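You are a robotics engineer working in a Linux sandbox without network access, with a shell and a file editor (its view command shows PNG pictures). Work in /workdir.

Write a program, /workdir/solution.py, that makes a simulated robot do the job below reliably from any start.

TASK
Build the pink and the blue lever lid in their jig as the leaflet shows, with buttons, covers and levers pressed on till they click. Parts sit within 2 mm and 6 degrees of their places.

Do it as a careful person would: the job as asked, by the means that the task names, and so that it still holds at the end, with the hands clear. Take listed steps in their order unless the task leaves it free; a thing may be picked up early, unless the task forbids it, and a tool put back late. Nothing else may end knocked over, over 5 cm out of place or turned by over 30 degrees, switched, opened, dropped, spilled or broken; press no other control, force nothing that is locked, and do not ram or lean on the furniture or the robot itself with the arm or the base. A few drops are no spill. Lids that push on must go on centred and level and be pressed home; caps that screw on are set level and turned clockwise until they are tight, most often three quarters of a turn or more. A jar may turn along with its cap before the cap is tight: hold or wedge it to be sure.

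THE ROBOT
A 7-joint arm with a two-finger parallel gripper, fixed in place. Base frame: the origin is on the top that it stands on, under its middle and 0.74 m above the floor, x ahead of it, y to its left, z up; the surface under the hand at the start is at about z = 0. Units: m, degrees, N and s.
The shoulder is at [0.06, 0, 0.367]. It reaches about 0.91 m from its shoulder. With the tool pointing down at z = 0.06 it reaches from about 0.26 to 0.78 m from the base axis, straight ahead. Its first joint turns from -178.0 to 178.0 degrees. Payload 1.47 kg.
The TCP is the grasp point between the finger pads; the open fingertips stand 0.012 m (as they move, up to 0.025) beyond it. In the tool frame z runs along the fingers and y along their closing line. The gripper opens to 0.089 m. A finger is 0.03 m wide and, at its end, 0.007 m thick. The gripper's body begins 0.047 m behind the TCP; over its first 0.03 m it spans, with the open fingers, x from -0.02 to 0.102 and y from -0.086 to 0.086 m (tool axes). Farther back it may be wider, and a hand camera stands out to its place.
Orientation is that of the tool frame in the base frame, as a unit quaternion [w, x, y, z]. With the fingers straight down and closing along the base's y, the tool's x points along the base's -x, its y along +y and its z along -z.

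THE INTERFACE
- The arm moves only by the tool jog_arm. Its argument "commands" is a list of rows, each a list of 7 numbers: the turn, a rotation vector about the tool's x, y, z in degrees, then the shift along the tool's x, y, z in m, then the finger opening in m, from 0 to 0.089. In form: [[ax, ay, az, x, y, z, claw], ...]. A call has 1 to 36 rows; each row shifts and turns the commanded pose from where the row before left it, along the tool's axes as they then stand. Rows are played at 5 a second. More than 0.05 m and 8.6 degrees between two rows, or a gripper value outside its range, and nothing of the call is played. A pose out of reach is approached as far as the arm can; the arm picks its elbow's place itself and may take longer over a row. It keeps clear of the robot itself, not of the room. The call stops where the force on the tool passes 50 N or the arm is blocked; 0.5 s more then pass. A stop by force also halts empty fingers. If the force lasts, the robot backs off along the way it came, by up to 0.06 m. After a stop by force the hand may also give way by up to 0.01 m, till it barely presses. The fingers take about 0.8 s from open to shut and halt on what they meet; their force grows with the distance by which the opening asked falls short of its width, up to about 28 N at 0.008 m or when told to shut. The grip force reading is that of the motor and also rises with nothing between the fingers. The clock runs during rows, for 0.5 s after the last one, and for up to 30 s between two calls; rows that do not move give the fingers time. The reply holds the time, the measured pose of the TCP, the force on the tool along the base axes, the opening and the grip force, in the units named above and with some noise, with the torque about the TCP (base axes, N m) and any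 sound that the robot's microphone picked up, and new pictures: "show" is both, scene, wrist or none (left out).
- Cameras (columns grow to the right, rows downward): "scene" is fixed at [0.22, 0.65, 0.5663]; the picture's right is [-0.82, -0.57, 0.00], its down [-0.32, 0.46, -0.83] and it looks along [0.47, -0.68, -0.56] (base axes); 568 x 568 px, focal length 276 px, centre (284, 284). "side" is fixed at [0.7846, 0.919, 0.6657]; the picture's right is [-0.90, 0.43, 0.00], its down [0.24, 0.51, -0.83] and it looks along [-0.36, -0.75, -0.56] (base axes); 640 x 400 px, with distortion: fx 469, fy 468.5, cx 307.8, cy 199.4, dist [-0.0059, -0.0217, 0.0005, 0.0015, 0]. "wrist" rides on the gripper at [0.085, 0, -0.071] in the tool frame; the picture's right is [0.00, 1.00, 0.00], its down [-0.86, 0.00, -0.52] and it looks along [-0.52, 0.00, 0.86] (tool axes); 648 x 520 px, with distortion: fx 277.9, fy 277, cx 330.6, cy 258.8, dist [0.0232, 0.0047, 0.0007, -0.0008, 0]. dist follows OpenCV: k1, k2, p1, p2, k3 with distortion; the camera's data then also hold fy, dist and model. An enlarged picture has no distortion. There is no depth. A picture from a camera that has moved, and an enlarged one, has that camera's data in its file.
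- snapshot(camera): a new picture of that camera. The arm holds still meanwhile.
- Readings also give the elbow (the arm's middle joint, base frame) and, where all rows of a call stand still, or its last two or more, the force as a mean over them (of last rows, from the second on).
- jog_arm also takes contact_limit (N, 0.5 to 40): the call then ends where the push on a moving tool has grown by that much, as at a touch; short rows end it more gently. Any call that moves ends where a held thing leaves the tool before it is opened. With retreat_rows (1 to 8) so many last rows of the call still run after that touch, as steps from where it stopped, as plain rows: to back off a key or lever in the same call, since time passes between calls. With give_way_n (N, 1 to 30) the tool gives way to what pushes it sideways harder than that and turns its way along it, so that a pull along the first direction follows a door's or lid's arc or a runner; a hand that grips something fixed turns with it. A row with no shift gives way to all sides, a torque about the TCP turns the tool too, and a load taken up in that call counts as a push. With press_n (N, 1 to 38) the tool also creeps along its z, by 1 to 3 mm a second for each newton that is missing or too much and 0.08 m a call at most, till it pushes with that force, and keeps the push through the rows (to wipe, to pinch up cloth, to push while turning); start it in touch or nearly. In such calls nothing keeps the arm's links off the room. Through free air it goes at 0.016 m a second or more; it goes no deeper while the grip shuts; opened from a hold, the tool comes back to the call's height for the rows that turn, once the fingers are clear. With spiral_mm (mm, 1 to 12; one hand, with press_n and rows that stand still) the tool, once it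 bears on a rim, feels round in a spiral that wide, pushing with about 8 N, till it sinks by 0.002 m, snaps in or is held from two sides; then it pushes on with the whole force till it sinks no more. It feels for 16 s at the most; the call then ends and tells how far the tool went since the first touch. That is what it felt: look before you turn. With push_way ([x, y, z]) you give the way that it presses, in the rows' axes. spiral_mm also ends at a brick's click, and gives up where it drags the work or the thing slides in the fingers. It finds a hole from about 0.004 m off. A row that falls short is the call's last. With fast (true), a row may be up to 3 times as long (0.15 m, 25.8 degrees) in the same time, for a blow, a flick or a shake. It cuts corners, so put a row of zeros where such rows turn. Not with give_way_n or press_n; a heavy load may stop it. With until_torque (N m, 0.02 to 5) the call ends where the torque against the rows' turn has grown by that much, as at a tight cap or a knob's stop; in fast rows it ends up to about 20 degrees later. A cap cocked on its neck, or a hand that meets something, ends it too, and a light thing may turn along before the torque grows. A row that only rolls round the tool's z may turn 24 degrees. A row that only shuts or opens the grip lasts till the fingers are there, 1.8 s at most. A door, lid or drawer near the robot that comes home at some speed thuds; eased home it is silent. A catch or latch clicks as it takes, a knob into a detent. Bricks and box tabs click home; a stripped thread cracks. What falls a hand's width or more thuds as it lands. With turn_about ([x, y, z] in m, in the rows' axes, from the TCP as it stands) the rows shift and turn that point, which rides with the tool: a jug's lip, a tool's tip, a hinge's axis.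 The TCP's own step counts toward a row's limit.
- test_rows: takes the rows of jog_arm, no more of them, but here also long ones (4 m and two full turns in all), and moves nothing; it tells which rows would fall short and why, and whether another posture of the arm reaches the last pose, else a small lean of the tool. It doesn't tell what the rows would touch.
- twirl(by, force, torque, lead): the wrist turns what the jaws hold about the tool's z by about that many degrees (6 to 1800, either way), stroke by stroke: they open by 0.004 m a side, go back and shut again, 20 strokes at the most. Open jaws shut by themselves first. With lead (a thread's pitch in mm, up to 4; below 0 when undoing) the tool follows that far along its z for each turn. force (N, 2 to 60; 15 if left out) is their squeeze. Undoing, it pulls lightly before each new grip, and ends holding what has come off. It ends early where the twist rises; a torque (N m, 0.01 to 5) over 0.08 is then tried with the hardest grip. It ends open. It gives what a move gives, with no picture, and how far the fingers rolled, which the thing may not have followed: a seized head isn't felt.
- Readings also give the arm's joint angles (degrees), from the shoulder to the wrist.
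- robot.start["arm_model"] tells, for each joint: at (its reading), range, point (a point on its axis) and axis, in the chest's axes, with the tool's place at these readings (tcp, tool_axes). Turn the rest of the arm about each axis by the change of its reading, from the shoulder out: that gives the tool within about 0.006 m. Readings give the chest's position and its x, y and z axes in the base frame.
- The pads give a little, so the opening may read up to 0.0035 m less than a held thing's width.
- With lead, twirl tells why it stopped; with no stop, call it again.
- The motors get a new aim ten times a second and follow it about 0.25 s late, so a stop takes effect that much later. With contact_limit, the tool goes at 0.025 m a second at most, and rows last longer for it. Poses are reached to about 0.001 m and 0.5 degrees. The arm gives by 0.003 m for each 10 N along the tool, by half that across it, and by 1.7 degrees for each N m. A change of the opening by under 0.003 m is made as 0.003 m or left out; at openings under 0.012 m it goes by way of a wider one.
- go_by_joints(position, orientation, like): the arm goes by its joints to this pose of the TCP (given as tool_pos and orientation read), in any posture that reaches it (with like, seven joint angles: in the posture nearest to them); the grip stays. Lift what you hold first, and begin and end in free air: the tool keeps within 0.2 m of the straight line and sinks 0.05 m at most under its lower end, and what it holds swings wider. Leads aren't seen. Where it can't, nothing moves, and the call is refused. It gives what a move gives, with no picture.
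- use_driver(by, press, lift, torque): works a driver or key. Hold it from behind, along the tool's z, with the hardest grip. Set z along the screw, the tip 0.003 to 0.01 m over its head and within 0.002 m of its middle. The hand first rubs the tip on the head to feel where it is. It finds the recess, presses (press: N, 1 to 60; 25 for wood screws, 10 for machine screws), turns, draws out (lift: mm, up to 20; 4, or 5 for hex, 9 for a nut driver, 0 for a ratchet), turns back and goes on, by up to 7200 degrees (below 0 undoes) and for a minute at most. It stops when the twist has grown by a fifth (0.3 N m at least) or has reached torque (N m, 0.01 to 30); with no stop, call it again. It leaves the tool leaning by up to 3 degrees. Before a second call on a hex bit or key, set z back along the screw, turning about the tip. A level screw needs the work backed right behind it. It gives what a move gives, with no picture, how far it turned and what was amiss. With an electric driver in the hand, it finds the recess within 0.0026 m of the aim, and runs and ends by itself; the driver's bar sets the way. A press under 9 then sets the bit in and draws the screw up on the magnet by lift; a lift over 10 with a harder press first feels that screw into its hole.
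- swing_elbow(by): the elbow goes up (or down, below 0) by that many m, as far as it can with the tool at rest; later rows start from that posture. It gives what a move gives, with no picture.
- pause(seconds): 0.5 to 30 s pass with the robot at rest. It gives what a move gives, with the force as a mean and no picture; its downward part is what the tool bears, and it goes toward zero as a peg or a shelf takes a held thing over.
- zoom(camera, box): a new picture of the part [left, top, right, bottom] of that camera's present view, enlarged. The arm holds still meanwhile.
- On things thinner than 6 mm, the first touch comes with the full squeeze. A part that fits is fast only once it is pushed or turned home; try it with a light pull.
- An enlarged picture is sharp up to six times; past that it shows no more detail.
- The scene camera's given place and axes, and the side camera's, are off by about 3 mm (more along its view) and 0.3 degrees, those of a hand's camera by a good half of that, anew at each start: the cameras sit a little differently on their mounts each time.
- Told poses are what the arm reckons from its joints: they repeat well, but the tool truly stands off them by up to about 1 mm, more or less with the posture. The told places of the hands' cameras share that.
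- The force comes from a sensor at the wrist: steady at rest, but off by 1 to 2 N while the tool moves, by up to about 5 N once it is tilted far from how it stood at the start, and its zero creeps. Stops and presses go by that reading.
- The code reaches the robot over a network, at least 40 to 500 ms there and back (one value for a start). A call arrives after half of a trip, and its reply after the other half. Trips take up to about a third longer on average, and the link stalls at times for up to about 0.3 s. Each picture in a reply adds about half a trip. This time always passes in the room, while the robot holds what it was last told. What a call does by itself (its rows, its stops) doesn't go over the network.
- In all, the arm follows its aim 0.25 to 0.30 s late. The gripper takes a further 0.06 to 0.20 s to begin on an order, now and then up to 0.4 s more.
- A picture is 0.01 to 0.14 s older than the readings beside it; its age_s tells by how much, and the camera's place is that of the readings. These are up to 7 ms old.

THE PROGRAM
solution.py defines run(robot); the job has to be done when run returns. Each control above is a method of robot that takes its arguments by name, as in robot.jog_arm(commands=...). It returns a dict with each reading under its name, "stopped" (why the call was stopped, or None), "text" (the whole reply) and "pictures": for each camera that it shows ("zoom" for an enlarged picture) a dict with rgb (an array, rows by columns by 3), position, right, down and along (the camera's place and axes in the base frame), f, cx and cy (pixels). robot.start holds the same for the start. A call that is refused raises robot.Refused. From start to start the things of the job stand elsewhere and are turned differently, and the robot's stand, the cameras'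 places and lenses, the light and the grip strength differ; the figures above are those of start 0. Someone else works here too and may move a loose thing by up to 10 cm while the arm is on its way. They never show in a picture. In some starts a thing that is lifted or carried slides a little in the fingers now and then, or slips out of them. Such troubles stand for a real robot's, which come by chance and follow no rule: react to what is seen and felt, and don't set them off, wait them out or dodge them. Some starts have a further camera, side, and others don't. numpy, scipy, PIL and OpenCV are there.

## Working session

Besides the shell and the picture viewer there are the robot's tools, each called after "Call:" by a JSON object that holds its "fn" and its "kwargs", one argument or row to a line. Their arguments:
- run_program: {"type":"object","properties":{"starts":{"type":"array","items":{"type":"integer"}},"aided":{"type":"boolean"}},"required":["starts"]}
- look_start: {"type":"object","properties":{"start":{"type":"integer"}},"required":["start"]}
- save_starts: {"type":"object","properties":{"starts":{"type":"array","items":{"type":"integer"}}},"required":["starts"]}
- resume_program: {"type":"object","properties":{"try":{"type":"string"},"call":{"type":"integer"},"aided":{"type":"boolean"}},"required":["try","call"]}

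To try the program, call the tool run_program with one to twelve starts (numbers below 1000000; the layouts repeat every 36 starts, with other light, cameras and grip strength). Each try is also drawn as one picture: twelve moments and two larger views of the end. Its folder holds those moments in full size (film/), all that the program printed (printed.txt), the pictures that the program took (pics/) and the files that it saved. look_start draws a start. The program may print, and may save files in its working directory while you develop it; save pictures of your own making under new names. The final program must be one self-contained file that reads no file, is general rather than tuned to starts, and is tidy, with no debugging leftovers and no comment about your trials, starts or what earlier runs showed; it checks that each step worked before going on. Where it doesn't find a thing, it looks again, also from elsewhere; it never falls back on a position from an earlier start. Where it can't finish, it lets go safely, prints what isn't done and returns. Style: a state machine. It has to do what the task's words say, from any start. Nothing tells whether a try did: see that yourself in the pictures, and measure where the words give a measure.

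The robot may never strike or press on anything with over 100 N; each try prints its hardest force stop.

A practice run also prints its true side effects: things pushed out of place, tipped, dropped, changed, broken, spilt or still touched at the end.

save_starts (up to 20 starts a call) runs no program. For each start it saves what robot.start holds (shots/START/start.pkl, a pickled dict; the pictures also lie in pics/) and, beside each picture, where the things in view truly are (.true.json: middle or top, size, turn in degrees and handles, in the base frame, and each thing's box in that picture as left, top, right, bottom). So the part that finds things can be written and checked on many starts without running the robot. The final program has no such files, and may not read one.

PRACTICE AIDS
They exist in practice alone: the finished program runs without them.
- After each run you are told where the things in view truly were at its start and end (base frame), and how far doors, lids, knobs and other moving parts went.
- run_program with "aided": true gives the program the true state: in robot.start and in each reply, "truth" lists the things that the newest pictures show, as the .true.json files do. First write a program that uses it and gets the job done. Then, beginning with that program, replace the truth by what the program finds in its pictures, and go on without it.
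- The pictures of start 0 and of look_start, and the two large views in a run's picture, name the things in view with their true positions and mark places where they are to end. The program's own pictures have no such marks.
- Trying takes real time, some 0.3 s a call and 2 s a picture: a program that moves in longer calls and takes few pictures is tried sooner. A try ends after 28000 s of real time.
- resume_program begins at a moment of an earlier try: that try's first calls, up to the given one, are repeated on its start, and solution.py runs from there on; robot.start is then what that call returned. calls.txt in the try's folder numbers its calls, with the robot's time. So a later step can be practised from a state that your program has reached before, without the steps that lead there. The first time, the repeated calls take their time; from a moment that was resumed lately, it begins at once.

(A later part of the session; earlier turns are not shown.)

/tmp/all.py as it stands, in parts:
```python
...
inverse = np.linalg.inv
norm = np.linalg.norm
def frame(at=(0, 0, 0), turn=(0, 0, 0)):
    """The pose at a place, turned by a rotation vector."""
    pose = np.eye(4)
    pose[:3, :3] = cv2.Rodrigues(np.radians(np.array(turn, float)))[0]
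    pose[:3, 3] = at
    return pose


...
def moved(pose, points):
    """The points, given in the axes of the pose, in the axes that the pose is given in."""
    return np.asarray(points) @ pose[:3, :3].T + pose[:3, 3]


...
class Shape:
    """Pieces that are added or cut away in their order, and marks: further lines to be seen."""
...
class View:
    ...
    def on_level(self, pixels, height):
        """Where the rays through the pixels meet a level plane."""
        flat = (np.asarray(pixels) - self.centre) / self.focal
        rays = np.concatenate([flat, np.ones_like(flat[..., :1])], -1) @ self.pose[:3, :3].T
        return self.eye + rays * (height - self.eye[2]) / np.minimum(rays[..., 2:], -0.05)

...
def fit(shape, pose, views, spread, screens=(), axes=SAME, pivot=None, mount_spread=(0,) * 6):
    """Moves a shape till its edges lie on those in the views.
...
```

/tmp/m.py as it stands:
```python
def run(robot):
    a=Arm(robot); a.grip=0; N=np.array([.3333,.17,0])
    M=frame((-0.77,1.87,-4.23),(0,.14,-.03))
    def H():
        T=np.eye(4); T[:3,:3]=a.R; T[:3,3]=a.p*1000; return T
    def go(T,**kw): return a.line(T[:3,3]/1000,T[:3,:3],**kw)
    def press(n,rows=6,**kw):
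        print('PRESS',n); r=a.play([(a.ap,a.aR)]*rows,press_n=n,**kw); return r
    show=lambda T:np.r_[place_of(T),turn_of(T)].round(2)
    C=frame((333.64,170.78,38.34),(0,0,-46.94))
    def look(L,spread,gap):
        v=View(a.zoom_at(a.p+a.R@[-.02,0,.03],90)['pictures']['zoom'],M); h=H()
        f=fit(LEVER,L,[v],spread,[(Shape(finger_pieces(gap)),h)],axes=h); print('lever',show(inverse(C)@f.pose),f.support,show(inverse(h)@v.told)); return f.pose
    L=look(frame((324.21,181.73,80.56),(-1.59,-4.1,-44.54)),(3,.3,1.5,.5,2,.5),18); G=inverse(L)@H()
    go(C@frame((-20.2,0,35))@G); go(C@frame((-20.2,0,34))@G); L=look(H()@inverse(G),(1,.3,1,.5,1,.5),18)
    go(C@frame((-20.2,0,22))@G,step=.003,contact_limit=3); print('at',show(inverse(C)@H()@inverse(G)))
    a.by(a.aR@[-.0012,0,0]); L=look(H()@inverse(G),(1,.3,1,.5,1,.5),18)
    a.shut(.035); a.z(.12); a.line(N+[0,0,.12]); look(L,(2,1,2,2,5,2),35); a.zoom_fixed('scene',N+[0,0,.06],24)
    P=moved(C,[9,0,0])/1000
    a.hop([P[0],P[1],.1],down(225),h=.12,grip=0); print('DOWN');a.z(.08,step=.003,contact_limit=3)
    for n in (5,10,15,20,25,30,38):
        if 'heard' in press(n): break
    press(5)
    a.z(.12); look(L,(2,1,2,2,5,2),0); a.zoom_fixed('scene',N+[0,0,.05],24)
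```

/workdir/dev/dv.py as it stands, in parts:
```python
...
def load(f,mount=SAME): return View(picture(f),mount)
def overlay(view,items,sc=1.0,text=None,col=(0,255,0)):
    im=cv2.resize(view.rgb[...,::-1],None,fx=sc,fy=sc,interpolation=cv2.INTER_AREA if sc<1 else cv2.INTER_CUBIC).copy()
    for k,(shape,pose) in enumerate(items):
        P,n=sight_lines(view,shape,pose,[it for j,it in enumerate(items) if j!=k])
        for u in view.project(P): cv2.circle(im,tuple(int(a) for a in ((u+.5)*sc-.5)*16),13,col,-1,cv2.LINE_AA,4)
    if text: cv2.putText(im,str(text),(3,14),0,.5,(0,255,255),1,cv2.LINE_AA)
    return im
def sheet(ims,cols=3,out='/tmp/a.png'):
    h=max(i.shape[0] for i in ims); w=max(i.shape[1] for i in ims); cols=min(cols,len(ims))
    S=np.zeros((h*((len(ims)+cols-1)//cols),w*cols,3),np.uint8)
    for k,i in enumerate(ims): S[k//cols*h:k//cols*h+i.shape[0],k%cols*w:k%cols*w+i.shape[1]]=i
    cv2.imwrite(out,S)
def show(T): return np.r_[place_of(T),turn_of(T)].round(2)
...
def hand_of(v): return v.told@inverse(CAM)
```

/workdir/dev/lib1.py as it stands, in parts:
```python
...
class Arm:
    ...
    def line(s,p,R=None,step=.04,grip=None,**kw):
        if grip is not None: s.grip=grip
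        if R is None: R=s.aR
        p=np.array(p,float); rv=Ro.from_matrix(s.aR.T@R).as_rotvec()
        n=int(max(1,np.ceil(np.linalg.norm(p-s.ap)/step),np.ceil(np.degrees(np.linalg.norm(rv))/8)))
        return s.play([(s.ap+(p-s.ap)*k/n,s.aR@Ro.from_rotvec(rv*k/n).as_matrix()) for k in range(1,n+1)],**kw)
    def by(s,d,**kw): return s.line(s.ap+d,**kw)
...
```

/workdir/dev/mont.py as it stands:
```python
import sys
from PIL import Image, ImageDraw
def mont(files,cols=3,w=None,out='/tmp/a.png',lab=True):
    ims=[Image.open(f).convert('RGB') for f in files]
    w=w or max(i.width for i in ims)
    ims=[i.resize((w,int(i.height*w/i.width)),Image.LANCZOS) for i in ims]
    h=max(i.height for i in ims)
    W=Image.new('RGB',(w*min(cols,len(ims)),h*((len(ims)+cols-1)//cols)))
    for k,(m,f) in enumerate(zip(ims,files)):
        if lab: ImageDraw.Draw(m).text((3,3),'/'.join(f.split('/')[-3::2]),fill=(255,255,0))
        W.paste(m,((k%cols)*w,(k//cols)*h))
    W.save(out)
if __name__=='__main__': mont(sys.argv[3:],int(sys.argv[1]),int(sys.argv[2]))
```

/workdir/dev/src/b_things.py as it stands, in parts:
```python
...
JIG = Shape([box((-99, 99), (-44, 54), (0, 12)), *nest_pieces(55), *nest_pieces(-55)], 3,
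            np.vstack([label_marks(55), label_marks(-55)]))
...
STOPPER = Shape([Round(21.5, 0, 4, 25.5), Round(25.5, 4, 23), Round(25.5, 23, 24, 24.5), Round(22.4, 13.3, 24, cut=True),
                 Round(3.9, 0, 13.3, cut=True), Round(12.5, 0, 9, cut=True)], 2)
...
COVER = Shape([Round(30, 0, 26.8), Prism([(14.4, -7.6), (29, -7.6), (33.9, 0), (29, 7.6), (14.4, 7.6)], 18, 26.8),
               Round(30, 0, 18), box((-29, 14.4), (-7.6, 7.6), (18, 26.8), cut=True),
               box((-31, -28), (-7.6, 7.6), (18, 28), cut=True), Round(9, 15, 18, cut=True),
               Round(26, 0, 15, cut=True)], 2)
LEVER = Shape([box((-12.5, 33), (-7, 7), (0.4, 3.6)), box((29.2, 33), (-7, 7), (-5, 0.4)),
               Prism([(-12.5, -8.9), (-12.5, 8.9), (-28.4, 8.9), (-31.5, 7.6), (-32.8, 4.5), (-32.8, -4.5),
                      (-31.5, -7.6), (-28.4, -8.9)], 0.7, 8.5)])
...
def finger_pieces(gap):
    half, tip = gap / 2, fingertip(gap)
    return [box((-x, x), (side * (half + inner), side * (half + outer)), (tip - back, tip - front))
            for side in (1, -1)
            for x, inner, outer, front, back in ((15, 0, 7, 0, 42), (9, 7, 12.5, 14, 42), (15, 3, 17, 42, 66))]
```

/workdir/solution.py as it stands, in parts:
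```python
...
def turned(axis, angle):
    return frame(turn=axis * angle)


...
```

Call:
{"fn": "resume_program", "kwargs": {
  "try": "011_start0",
  "call": 165
}}

```text
start 0: the program ran to its end; ended at 243 s after 26 calls; force stops 0; side effects: none; picture: runs/013_start0/film.png
truly, at the start (base frame, m): lid valve middle [0.65, 0.378, 0.023], turned -139.0 degrees; valve seal middle [0.38, 0.101, 0.006], turned 64.0 degrees; lid stopper middle [0.519, 0.257, 0.012], turned 29.0 degrees; valve spring middle [0.729, 0.387, 0.008], turned 50.0 degrees; lid valve middle [0.511, 0.139, 0.023], turned -179.0 degrees; valve seal middle [0.432, 0.152, 0.006], turned -2.0 degrees; lid stopper middle [0.333, -0.265, 0.012], turned -71.0 degrees; valve spring middle [0.289, 0.047, 0.008], turned -4.0 degrees; valve button middle [0.484, 0.306, 0.006], turned 60.0 degrees; lid cover middle [0.762, 0.223, 0.014], turned -172.0 degrees; lid lever middle [0.555, 0.38, 0.005], turned -49.0 degrees; valve button middle [0.439, 0.02, 0.006], turned -149.0 degrees; lid cover middle [0.323, -0.031, 0.014], turned 142.0 degrees; lid lever middle [0.466, 0.062, 0.005], turned -44.0 degrees; leaflet middle [0.593, -0.013, 0.133], turned -135.0 degrees
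truly, at the end (base frame, m): lid valve middle [0.65, 0.378, 0.023], turned -139.0 degrees; valve seal middle [0.38, 0.101, 0.006], turned 64.0 degrees; lid stopper middle [0.519, 0.257, 0.012], turned 29.0 degrees; valve spring middle [0.729, 0.387, 0.008], turned 50.0 degrees; lid stopper middle [0.333, 0.17, 0.032], turned -34.0 degrees; valve button middle [0.332, 0.17, 0.056], turned 59.0 degrees; lid cover middle [0.762, 0.223, 0.014], turned -172.0 degrees; lid lever middle [0.555, 0.38, 0.005], turned -49.0 degrees; valve button middle [0.439, 0.02, 0.006], turned -149.0 degrees; lid cover middle [0.334, 0.169, 0.052], turned -45.0 degrees; lid lever middle [0.304, 0.197, 0.043], turned -60.0 degrees; leaflet middle [0.596, -0.021, 0.133], turned -133.0 degrees
.32 -24.42  87.48]
t218 [0.2995 0.2055 0.0973] err [-0.  -0.   0.8] F [-0.8, 0.7, -0.5] gap 0.0347 0.0 [  29    5   11  160   16   17 -108] ['mean force: [-0.71, 0.57, -0.5]']
t219 [0.2986 0.2053 0.1206] err [-0.9 -0.2  0.6] F [-0.6, 0.4, -0.5] gap 0.0347 0.0 [  29   -1   11  160   15   22 -107] 
t220 [0.3333 0.1704 0.1206] err [0.  0.4 0.6] F [-0.7, 0.8, -0.5] gap 0.0347 0.1 [  24    1    6  158   13   23 -114] 
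lever [-19.27  -0.73  32.19   0.53  -2.42   2.24] 0.6075676237926899 [ 84.32   1.14 -70.32 -24.42 -24.41  87.48]
t223 [0.3399 0.1646 0.12  ] err [0.1 0.4 0. ] F [-0.5, 0.7, -0.5] gap 0.0 22.2 [ 24   0   6 159   1  21 -15] 
t224 [0.3395 0.1645 0.1   ] err [-0.3  0.3  0. ] F [-0.4, 0.7, -0.5] gap 0.0 22.3 [ 24   5   6 159  -1  16 -14] 
DOWN
t226 [0.3399 0.1649 0.0901] err [ 0.1  0.7 10.1] F [-0.4, 0.8, 0.0] gap 0.0 22.0 [ 24   8   6 158  -2  14 -14] ["stopped in row 6: the force on the tool changed by as much as was asked; the commanded pose now lies on the row's line, as far along as the tool got"]
PRESS 5
t228 [0.3399 0.1648 0.09  ] err [ 0.  -0.1 -0.1] F [-1.3, 0.2, 2.8] gap 0.0 21.8 [ 24   8   6 158  -2  14 -13] ['mean force: [-1.81, 0.01, 4.71]']
PRESS 10
t230 [0.34   0.1649 0.09  ] err [0.1 0.1 0. ] F [-3.9, -1.1, 11.3] gap 0.0 21.8 [ 24   8   5 158  -2  14 -13] ['mean force: [-3.47, -0.94, 10.1]']
PRESS 15
t232 [0.34   0.1649 0.09  ] err [0. 0. 0.] F [-3.7, -0.8, 13.4] gap 0.0 22.4 [ 24   8   5 158  -2  14 -13] ['mean force: [-4.12, -1.16, 14.19]']
PRESS 20
t234 [0.3401 0.1649 0.09  ] err [0.1 0.  0. ] F [-6.0, -2.1, 22.0] gap 0.0 22.1 [ 24   8   5 158  -2  14 -13] ['mean force: [-5.54, -1.92, 20.2]']
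PRESS 25
t236 [0.3402 0.1649 0.0899] err [ 0.1  0.  -0.1] F [-6.8, -2.7, 24.8] gap 0.0 22.7 [ 24   8   5 158  -2  14 -13] ['mean force: [-6.8, -2.68, 24.52]']
PRESS 30
t238 [0.3403 0.1649 0.0899] err [0.1 0.  0. ] F [-7.8, -3.3, 27.8] gap 0.0 21.5 [ 24   8   6 158  -2  14 -13] ['mean force: [-8.35, -3.62, 29.65]']
PRESS 38
t239 [0.3404 0.1649 0.0899] err [0.1 0.  0. ] F [-11.2, -5.4, 39.2] gap 0.0 22.2 [ 24   8   6 158  -2  14 -13] ['mean force: [-10.79, -5.13, 37.86]']
PRESS 5
t241 [0.3402 0.1647 0.09  ] err [-0.2 -0.2  0.1] F [-0.6, 1.0, 4.5] gap 0.0 22.1 [ 24   8   6 158  -2  14 -13] ['mean force: [-1.42, 0.44, 7.15]']
t242 [0.3398 0.1648 0.1173] err [-0.4  0.1 -2.7] F [-0.5, 0.9, -0.7] gap 0.0 22.3 [ 24   1   7 159   0  20 -15] 
lever [-19.28   2.97  29.54  -5.1    0.33   1.84] 0.28899404831980524 [ 86.15   0.56 -70.21 -24.44 -24.52  87.46]
```

```bash
cd /workdir && head -18 runs/013_start0/printed.txt | cut -c1-200; python3 dev/mont.py 4 480 runs/013_start0/pics/*zoom.png
```

```text
lever [-14.71   0.35  42.59   0.16  -5.54   2.29] 0.5867360599082343 [ 84.47   0.78 -70.28 -24.32 -24.35  87.43]
t213 [0.2989 0.2063 0.1007] err [ 0.2 -0.7  0.2] F [-0.6, 0.5, -0.4] gap 0.0179 28.1 [  29    4   11  160   16   17 -108] 
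t214 [0.2989 0.2063 0.0995] err [ 0.2 -0.7 -0. ] F [-0.6, 0.4, -0.4] gap 0.0179 27.7 [  29    4   11  160   16   17 -108] 
lever [-19.57  -0.05  34.29  -0.09   0.01   0.23] 0.5595479335002 [ 84.78   1.17 -70.72 -24.32 -24.39  87.46]
t216 [0.2987 0.2064 0.0966] err [-0.  -0.6  9.1] F [-0.6, 0.5, -0.4] gap 0.0179 27.6 [  29    5   11  160   16   16 -108] ["stopped in row 3: the force on the tool changed by as much as was asked; the
at [-19.81  -0.34  31.02   0.03   0.06   0.14]
t216 [0.2994 0.2057 0.0967] err [-0.1  0.2  0.2] F [-0.8, 0.5, -0.5] gap 0.0179 27.8 [  29    5   11  160   16   16 -108] 
lever [-18.73  -0.17  32.05  -0.09  -1.22  -0.09] 0.6012108055852642 [ 84.47   1.33 -70.34 -24.32 -24.42  87.48]
t218 [0.2995 0.2055 0.0973] err [-0.  -0.   0.8] F [-0.8, 0.7, -0.5] gap 0.0347 0.0 [  29    5   11  160   16   17 -108] ['mean force: [-0.71, 0.57, -0.5]']
t219 [0.2986 0.2053 0.1206] err [-0.9 -0.2  0.6] F [-0.6, 0.4, -0.5] gap 0.0347 0.0 [  29   -1   11  160   15   22 -107] 
t220 [0.3333 0.1704 0.1206] err [0.  0.4 0.6] F [-0.7, 0.8, -0.5] gap 0.0347 0.1 [  24    1    6  158   13   23 -114] 
lever [-19.27  -0.73  32.19   0.53  -2.42   2.24] 0.6075676237926899 [ 84.32   1.14 -70.32 -24.42 -24.41  87.48]
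t223 [0.3399 0.1646 0.12  ] err [0.1 0.4 0. ] F [-0.5, 0.7, -0.5] gap 0.0 22.2 [ 24   0   6 159   1  21 -15] 
t224 [0.3395 0.1645 0.1   ] err [-0.3  0.3  0. ] F [-0.4, 0.7, -0.5] gap 0.0 22.3 [ 24   5   6 159  -1  16 -14] 
DOWN
t226 [0.3399 0.1649 0.0901] err [ 0.1  0.7 10.1] F [-0.4, 0.8, 0.0] gap 0.0 22.0 [ 24   8   6 158  -2  14 -14] ["stopped in row 6: the force on the tool changed by as much as was asked; the commanded 
PRESS 5
t228 [0.3399 0.1648 0.09  ] err [ 0.  -0.1 -0.1] F [-1.3, 0.2, 2.8] gap 0.0 21.8 [ 24   8   6 158  -2  14 -13] ['mean force: [-1.81, 0.01, 4.71]']
```

View /tmp/a.png

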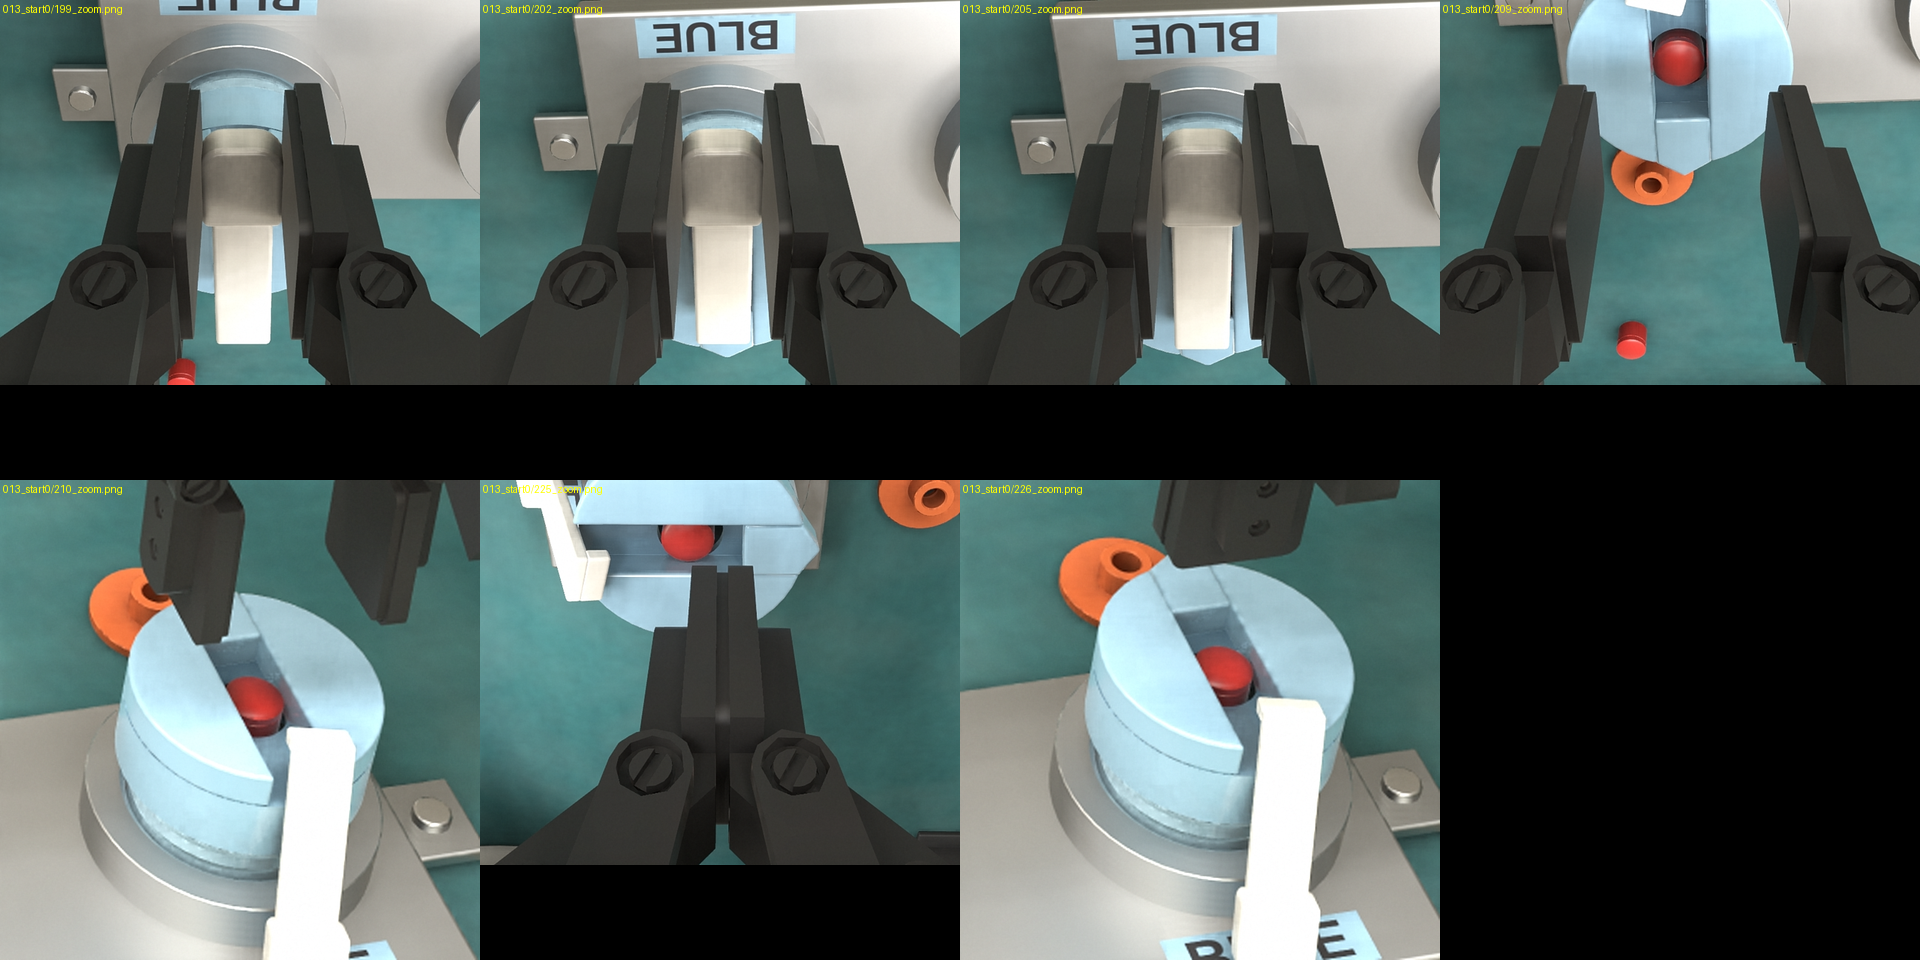

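```bash
cd /workdir && cat > /tmp/t.py <<'E'
import sys; sys.path.insert(0,'/workdir/dev')
from dv import *
M=frame((-0.77,1.87,-4.23),(0,.14,-.03))
L=lambda r,n:load(f'runs/{r}_start0/pics/{n:03d}_zoom.png',M)
C=frame((333.64,170.78,38.34),(0,0,-46.94)); ims=[]
for r,n,g,lv in (('011',177,0,None),('013',199,18,(-14.7,.35,42.6)),('013',202,18,(-19.6,0,34.3)),('013',209,35,None),('013',225,0,None)):
    v=L(r,n); sc=[(Shape(finger_pieces(g)),hand_of(v))]+([(LEVER,C@frame(lv))] if lv else [])
    f=fit(COVER,C,[v],(1.5,1.5,.1,.1,.1,3),sc); j=fit(JIG,frame((372.45,208.87,0),(0,0,45.09)),[v],(1,1,.05,0,0,.2),sc+[(COVER,f.pose),(STOPPER,C@frame((0,0,-18.5)))])
    print(n,show(inverse(C)@f.pose),round(f.support,2),f.seen,'nest',moved(inverse(C)@j.pose,[-55,0,0]),round(j.support,2)); ims.append(overlay(v,[(COVER,f.pose)]+sc))
sheet(ims[1:4])
E
time python3 /tmp/t.py
```

```text
177 [-0.01 -0.03 -0.02  0.01 -0.   -0.07] 0.63 574 nest [  0.29  -0.41 -38.33] 0.59
199 [-0.15  0.38  0.   -0.01 -0.01  2.77] 0.37 106 nest [  0.2   -0.37 -38.33] 0.54
202 [ 0.29 -0.02 -0.    0.01  0.    1.76] 0.63 102 nest [  0.6   -0.38 -38.33] 0.51
209 [ 0.04 -0.06 -0.03  0.    0.01  2.2 ] 0.63 404 nest [  0.6   -0.23 -38.34] 0.58
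225 [ 0.16 -0.17 -0.01  0.01 -0.01  2.2 ] 0.52 380 nest [  1.16  -0.67 -38.34] 0.24
real	0m1.796s
user	0m1.894s
sys	0m0.113s
```

View /tmp/a.png

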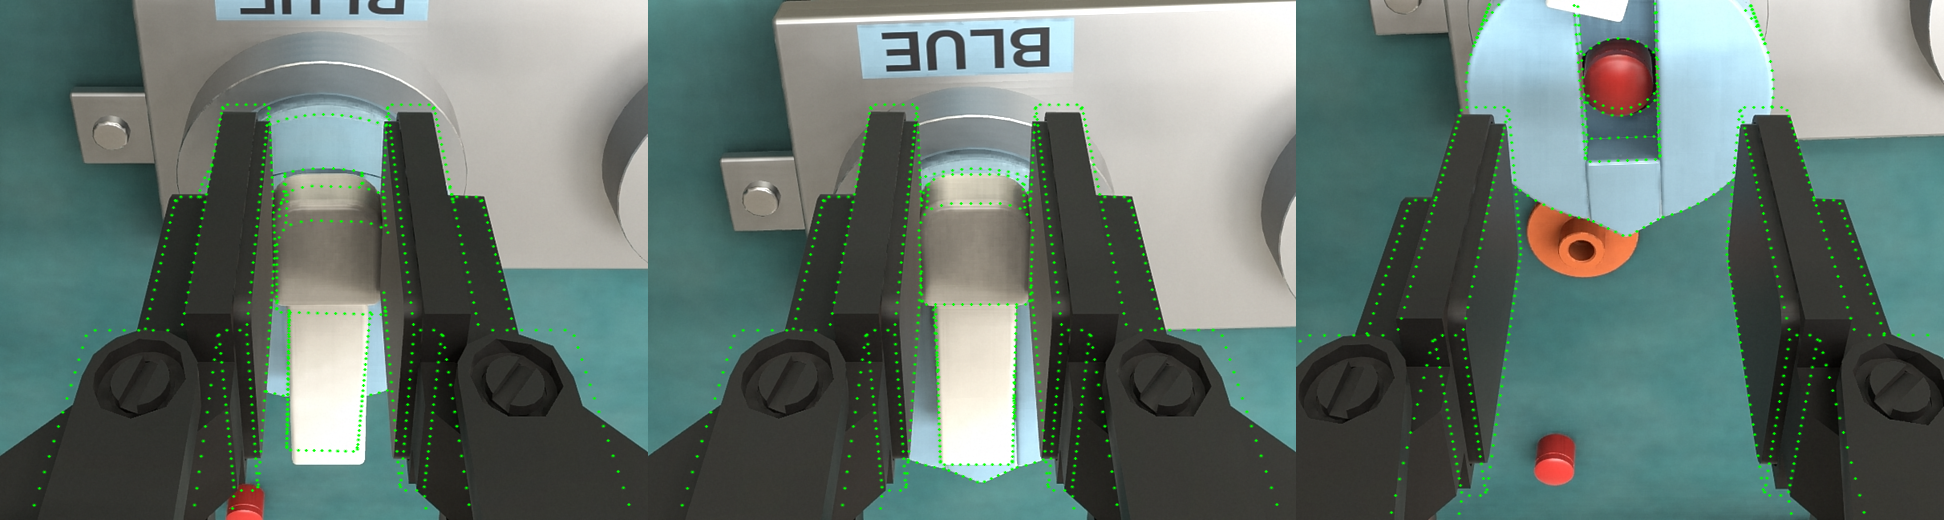

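```bash
cd /workdir && python3 - <<'E'
s=open('/tmp/m.py').read()
a=s.index("    go(C@frame((-20.2,0,35))"); b=s.index("    a.by(a.aR@[-.0012")
s=s[:a]+'''    C=C@turned(Z,2.1)
    for dy in (0,.6,-.6,1.2,-1.2):
        go(C@frame((-20.2,dy,35))@G); go(C@frame((-20.2,dy,34))@G); L=look(H()@inverse(G),(1,.3,1,.5,1,.5),18); G=inverse(L)@H()
        go(C@frame((-20.2,dy,21))@G,step=.003,contact_limit=2); at=inverse(C)@H()@inverse(G); print('at',show(at))
        if at[2,3]<25: break
'''+s[b:].replace("a.line(N+[0,0,.12]); look","look")
open('/tmp/m.py','w').write(s)
E
cat dev/src/*.py dev/lib1.py /tmp/m.py > solution.py
```

```text
(no output)
```

Call:
{"fn": "resume_program", "kwargs": {
  "try": "011_start0",
  "call": 165
}}

```text
start 0: the program ran to its end; ended at 240 s after 24 calls; force stops 0; side effects: none; picture: runs/014_start0/film.png
truly, at the start (base frame, m): lid valve middle [0.65, 0.378, 0.023], turned -139.0 degrees; valve seal middle [0.38, 0.101, 0.006], turned 64.0 degrees; lid stopper middle [0.519, 0.257, 0.012], turned 29.0 degrees; valve spring middle [0.729, 0.387, 0.008], turned 50.0 degrees; lid valve middle [0.511, 0.139, 0.023], turned -179.0 degrees; valve seal middle [0.432, 0.152, 0.006], turned -2.0 degrees; lid stopper middle [0.333, -0.265, 0.012], turned -71.0 degrees; valve spring middle [0.289, 0.047, 0.008], turned -4.0 degrees; valve button middle [0.484, 0.306, 0.006], turned 60.0 degrees; lid cover middle [0.762, 0.223, 0.014], turned -172.0 degrees; lid lever middle [0.555, 0.38, 0.005], turned -49.0 degrees; valve button middle [0.439, 0.02, 0.006], turned -149.0 degrees; lid cover middle [0.323, -0.031, 0.014], turned 142.0 degrees; lid lever middle [0.466, 0.062, 0.005], turned -44.0 degrees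; leaflet middle [0.593, -0.013, 0.133], turned -135.0 degrees
truly, at the end (base frame, m): lid valve middle [0.65, 0.378, 0.023], turned -139.0 degrees; valve seal middle [0.38, 0.101, 0.006], turned 64.0 degrees; lid stopper middle [0.519, 0.257, 0.012], turned 29.0 degrees; valve spring middle [0.729, 0.387, 0.008], turned 50.0 degrees; lid stopper middle [0.332, 0.17, 0.032], turned -34.0 degrees; lid cover middle [0.762, 0.223, 0.014], turned -172.0 degrees; lid lever middle [0.555, 0.38, 0.005], turned -49.0 degrees; valve button middle [0.439, 0.02, 0.006], turned -149.0 degrees; lid cover middle [0.334, 0.169, 0.052], turned -45.0 degrees; lid lever middle [0.318, 0.184, 0.063], turned -44.0 degrees; leaflet middle [0.596, -0.021, 0.133], turned -133.0 degrees
3.8   -0.1    0.03   0.23]
t217 [0.2975 0.2051 0.0891] err [-0.9  0.7  0.1] F [-0.4, 0.5, -0.5] gap 0.0179 28.3 [  29    7   11  160   16   15 -110] 
lever [-19.7   -0.4   24.31  -0.09  -0.62  -0.09] 0.6799002882608458 [ 84.51   0.92 -70.5  -24.38 -24.39  87.58]
t219 [0.2976 0.2048 0.089 ] err [-0.8  0.4  0. ] F [-0.7, 0.6, -0.5] gap 0.0347 0.0 [  29    7   11  160   17   15 -111] ['mean force: [-0.59, 0.55, -0.39]']
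t219 [0.2978 0.2036 0.12  ] err [-0.6 -0.8  0. ] F [-0.7, 0.7, -0.6] gap 0.0347 0.1 [  28   -1   11  160   15   22 -110] 
lever [-19.78  -1.15  21.36  -1.08  -5.66   0.59] 0.6284937720100475 [ 84.52   1.14 -70.59 -24.36 -24.32  87.43]
t223 [0.3394 0.1642 0.1198] err [-0.6 -0.2 -0.2] F [-0.5, 0.7, -0.5] gap 0.0 22.6 [ 23   0   8 159   1  20 -15] 
t224 [0.3394 0.1649 0.0998] err [-0.6  0.5 -0.2] F [-0.5, 0.7, -0.5] gap 0.0 22.5 [ 23   5   7 159  -1  16 -14] 
DOWN
t226 [0.34   0.1649 0.0912] err [-0.   0.5 11.2] F [-0.5, 0.7, 0.0] gap 0.0 21.9 [ 23   7   7 158  -2  14 -13] ["stopped in row 5: the force on the tool changed by as much as was asked; the commanded pose now lies on the row's line, as far along as the tool got"]
PRESS 5
t228 [0.3401 0.1648 0.091 ] err [ 0.1 -0.1 -0.2] F [-0.9, 0.6, 4.9] gap 0.0 22.1 [ 23   8   7 158  -3  14 -13] ['mean force: [-1.17, 0.3, 4.89]']
PRESS 10
t230 [0.3402 0.1648 0.0909] err [ 0.1  0.  -0.1] F [-2.6, -0.3, 10.2] gap 0.0 22.1 [ 23   8   7 158  -3  14 -13] ['mean force: [-2.45, -0.16, 9.59]']
PRESS 15
t231 [0.3403 0.1649 0.0908] err [ 0.1  0.1 -0.1] F [-4.5, -1.2, 16.1] gap 0.0 22.1 [ 23   8   7 158  -3  14 -13] ['mean force: [-4.15, -1.03, 14.98]']
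PRESS 20
t233 [0.3405 0.1649 0.0907] err [ 0.2  0.  -0.1] F [-5.5, -1.7, 19.1] gap 0.0 22.4 [ 23   8   7 158  -3  14 -13] ['mean force: [-5.58, -1.83, 19.54]']
PRESS 25
t235 [0.3407 0.165  0.0904] err [ 0.2  0.1 -0.3] F [-7.2, -2.9, 25.2] gap 0.0 21.7 [ 23   8   7 158  -3  14 -12] ['mean force: [-6.85, -3.25, 24.81]']
PRESS 30
t237 [0.3406 0.165  0.0897] err [-0.1  0.  -0.7] F [-7.9, -3.2, 27.8] gap 0.0 21.5 [ 23   8   7 158  -3  14 -12] ['mean force: [-8.05, -3.87, 28.87]', 'heard: snap']
PRESS 5
t239 [0.3404 0.1649 0.0898] err [-0.2 -0.1  0.1] F [-1.5, 0.6, 7.5] gap 0.0 22.2 [ 23   8   7 158  -3  14 -13] ['mean force: [-1.35, 0.66, 6.86]']
t240 [0.3388 0.1648 0.1178] err [-1.6 -0.1 -2.2] F [-0.6, 0.6, -0.7] gap 0.0 22.6 [ 22   1   8 159   0  20 -15] 
lever [-19.82  -0.78  22.23   0.52   0.71   0.08] 0.5184286357247083 [ 86.71   0.22 -69.9  -24.52 -24.39  87.48]
```

```bash
cd /workdir && grep "^at\|^lever\|heard" runs/014_start0/printed.txt | cut -c1-200; python3 dev/mont.py 4 480 runs/014_start0/pics/*zoom.png
```

```text
lever [-14.71   0.35  42.59   0.16  -5.54   2.29] 0.5867360599082343 [ 84.47   0.78 -70.28 -24.32 -24.35  87.43]
lever [-19.71   0.26  34.32  -0.21  -0.01   0.34] 0.5871809364126099 [ 84.67   1.37 -70.5  -24.31 -24.46  87.54]
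at [-19.72   0.11  23.8   -0.1    0.03   0.23]
lever [-19.7   -0.4   24.31  -0.09  -0.62  -0.09] 0.6799002882608458 [ 84.51   0.92 -70.5  -24.38 -24.39  87.58]
lever [-19.78  -1.15  21.36  -1.08  -5.66   0.59] 0.6284937720100475 [ 84.52   1.14 -70.59 -24.36 -24.32  87.43]
t237 [0.3406 0.165  0.0897] err [-0.1  0.  -0.7] F [-7.9, -3.2, 27.8] gap 0.0 21.5 [ 23   8   7 158  -3  14 -12] ['mean force: [-8.05, -3.87, 28.87]', 'heard: snap']
lever [-19.82  -0.78  22.23   0.52   0.71   0.08] 0.5184286357247083 [ 86.71   0.22 -69.9  -24.52 -24.39  87.48]
```

View /tmp/a.png

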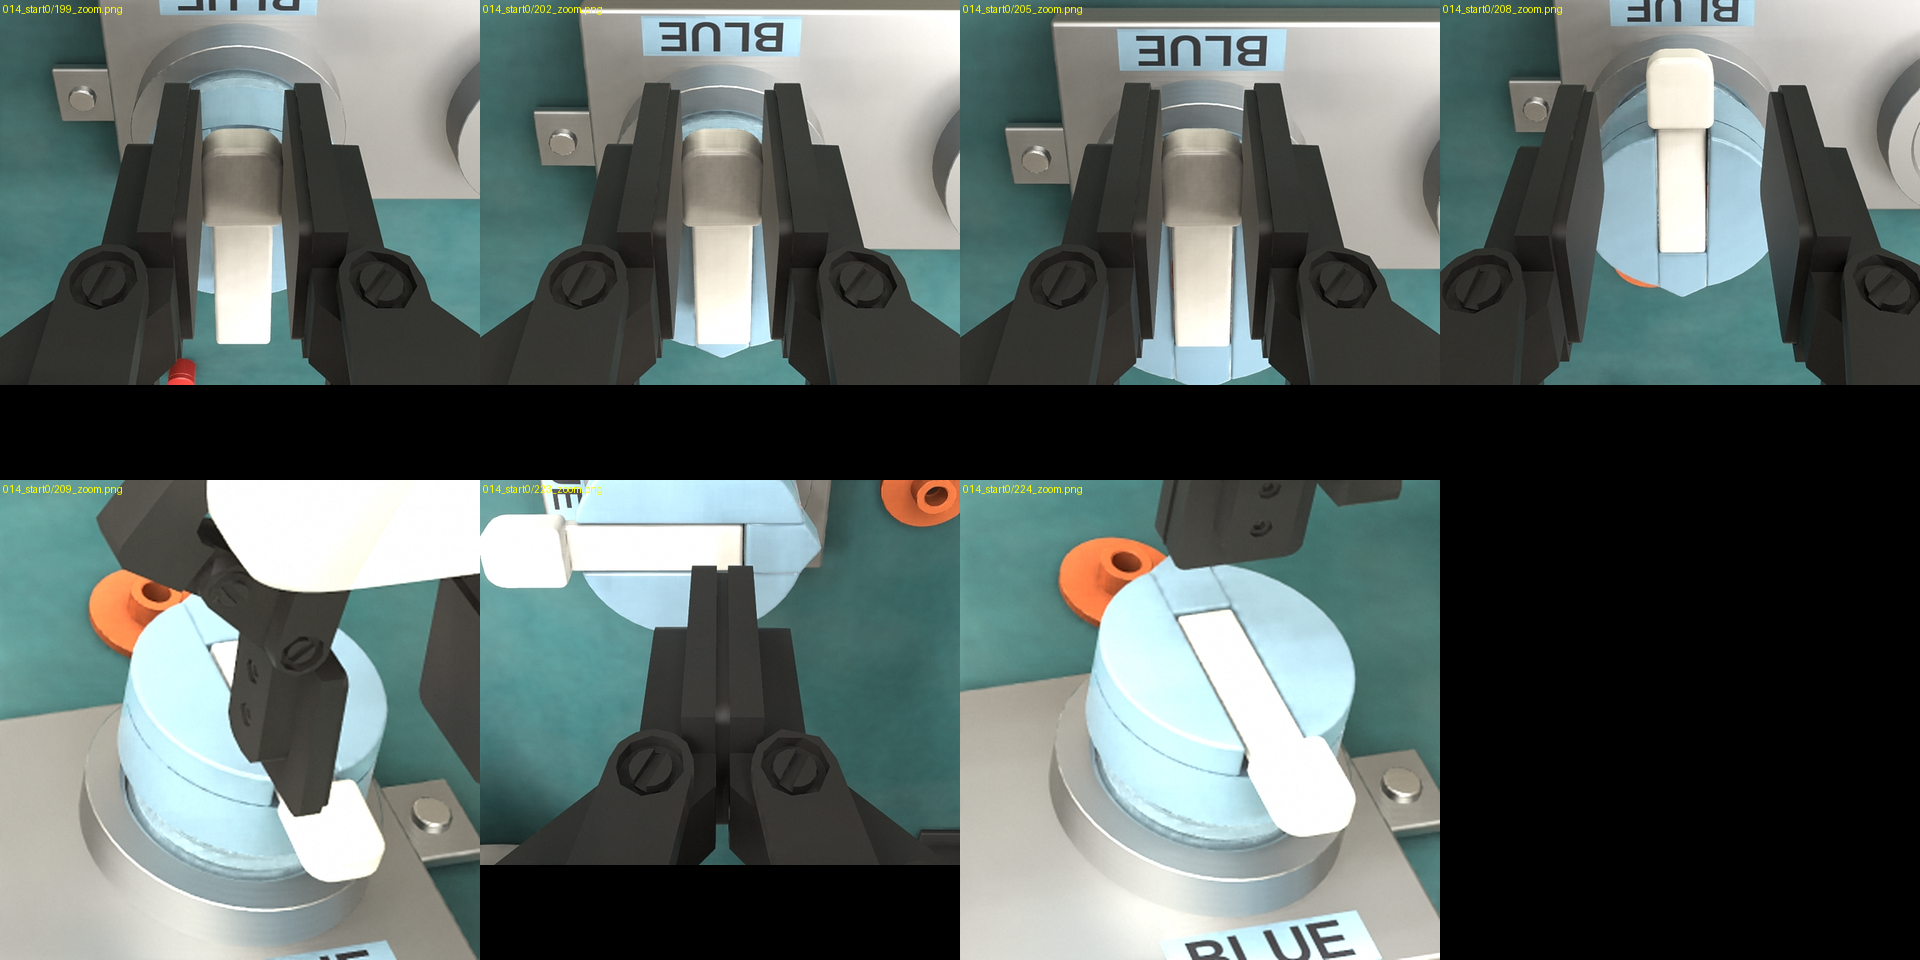

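```bash
cd /workdir && ls runs/007_start0/pics | grep png | tr '\n' ' '; python3 - <<'E'
import sys; sys.path.insert(0,'/workdir/dev')
from dv import *
ims=[cv2.resize(cv2.imread('runs/006_start0/pics/039_zoom.png')[120:360,215:455],None,fx=2.2,fy=2.2,interpolation=cv2.INTER_CUBIC),cv2.resize(cv2.imread('runs/003_start0/pics/032_zoom.png')[140:380,215:455],None,fx=2.2,fy=2.2,interpolation=cv2.INTER_CUBIC),cv2.imread('runs/006_start0/pics/025_zoom.png')]
fs=sorted(glob.glob('runs/007_start0/pics/*zoom.png'))
ims+=[cv2.imread(f) for f in fs[9:12]]; print(fs[9:12])
sheet(ims)
M=frame((-0.77,1.87,-4.23),(0,.14,-.03)); v=load('runs/006_start0/pics/025_zoom.png',M)
print(v.eye)
E
```

```text
000_scene.png 000_side.png 000_wrist.png 021_zoom.png 027_zoom.png 045_zoom.png 051_zoom.png 071_zoom.png 077_zoom.png 099_zoom.png 105_zoom.png []
[694.21 379.55 150.49]
```

View /tmp/a.png

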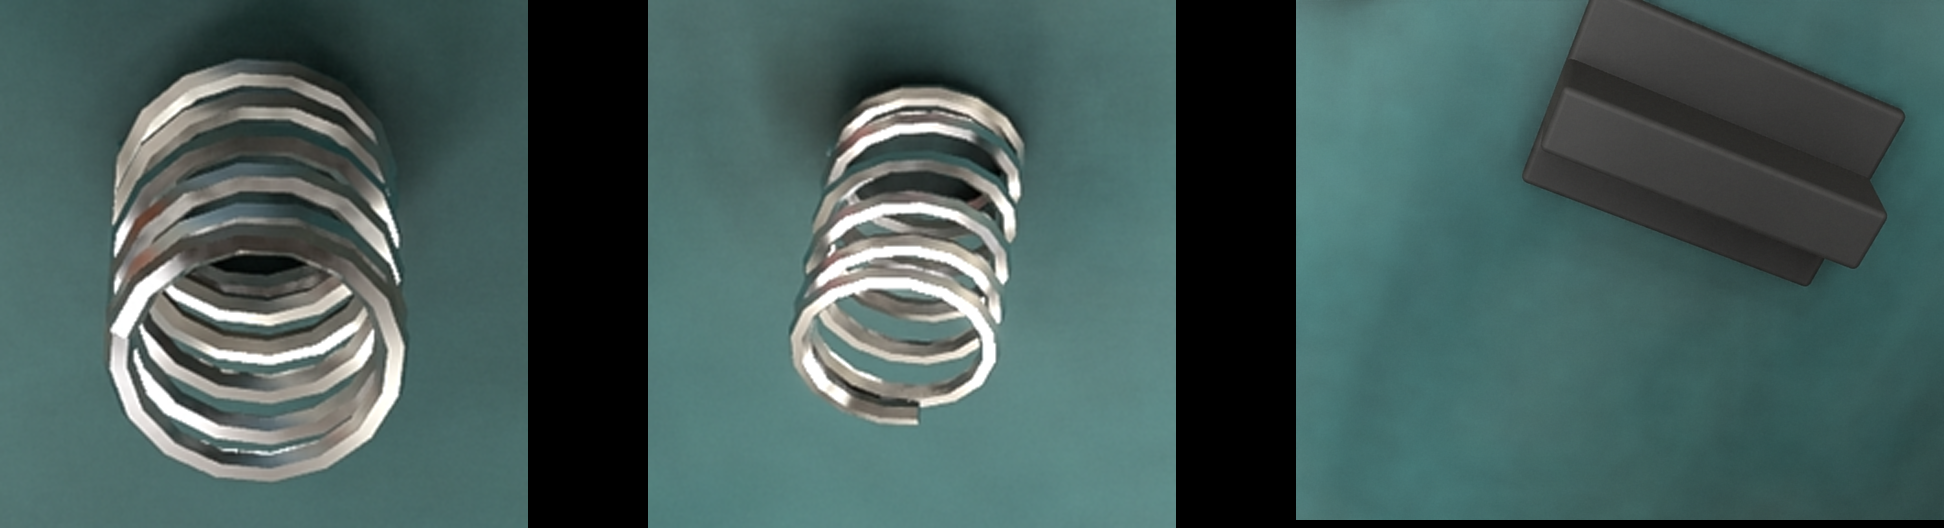

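```bash
cd /workdir && python3 -c "
import pickle; s=pickle.load(open('/workdir/shots/3/start.pkl','rb')); print(s['arm_model'])"; grep -h "test_rows" runs/*/calls.txt | head -3; grep -h -i "fall\|reach" runs/*/printed.txt | cut -c1-400 | head -5; df -h /workdir | tail -1; python3 - <<'E'
import sys; sys.path.insert(0,'/workdir/dev')
from dv import *
M=frame((-0.77,1.87,-4.23),(0,.14,-.03)); v=load('runs/006_start0/pics/025_zoom.png',M)
b=v.on_level([[227,180],[513,285],[608,115]],4); print(b,norm(b[0]-b[1]),norm(b[1]-b[2]))
for h in (13,15,17):
    t=v.on_level([[247,150],[560,268],[590,215],[272,88]],h); print(h,t.mean(0)-(b[0]+b[2])/2,norm(t[0]-t[1]),norm(t[1]-t[2]))
E
```

```text
{'at': [80.89, -32.77, -71.62, 133.62, -35.18, 62.81, -149.6], 'range': [[-175.0, 175.0], [-116.0, 118.0], [-175.0, 175.0], [-3.0, 181.0], [-175.0, 175.0], [-95.0, 178.0], [-175.0, 175.0]], 'point': [[0.06, 0.0, 0.0], [0.06, 0.0, 0.0], [0.0349, -0.1566, 0.2464], [0.0863, -0.1507, 0.2554], [0.3968, -0.0208, 0.1553], [0.3968, -0.0208, 0.1553], [0.4624, 0.0177, 0.0583]], 'axis': [[0.0, 0.0, 1.0], [-0.9874, 0.1583, 0.0], [-0.0857, -0.5345, 0.8408], [-0.185, 0.8378, 0.5137], [0.7678, 0.4495, -0.4566], [-0.5046, 0.8633, 0.0013], [-0.0003, 0.0013, -1.0]], 'slides': [False, False, False, False, False, False, False], 'tcp': [0.4623, 0.0179, -0.0915], 'tool_axes': [[-1.0, 0.0016, 0.0003], [0.0016, 1.0, 0.0013], [-0.0003, 0.0013, -1.0]]}
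out of reach, approached as far as the arm can: row 4 (row 4: joint 2, 7 at its end (1 is at the shoulder); short by 0.014 m and 3.0 degrees)
t24 [0.563  0.384  0.0998] err [-1.8 -3.5 -0.2] F [-0.2, -0.3, 0.6] gap 0.0888 0.0 [ 35  81  11  23 -10  97 -12] ['out of reach, approached as far as the arm can: row 11 (row 11: the arm is stretched; short by 0.002 m and 6.0 degrees)', "joints allow a turn about the tool's z of: [190.0, -160.0]"]
t25 [0.5601 0.3856 0.0698] err [-4.7 -1.9  9.9] F [-0.2, -0.2, 0.2] gap 0.0888 0.1 [ 36  86   8  18  -8  97 -13] ['out of reach, approached as far as the arm can: row 2 (row 2: the arm is stretched; short by 0.011 m and 0.0 degrees)', "joints allow a turn about the tool's z of: [190.0, -160.0]"]
/dev/vda        252G  1.6G   80G   2% /
[[656.71 327.77   4.  ]
 [691.65 293.33   4.  ]
 [713.15 315.42   4.  ]] 49.05806626511443 30.82224479722139
13 [-0.17 -1.85  9.  ] 50.1540637772723 9.385425566767886
15 [-0.04 -0.98 11.  ] 49.424470646233765 9.248895413283368
17 [ 0.1  -0.11 13.  ] 48.69487751519527 9.112365259798695
```

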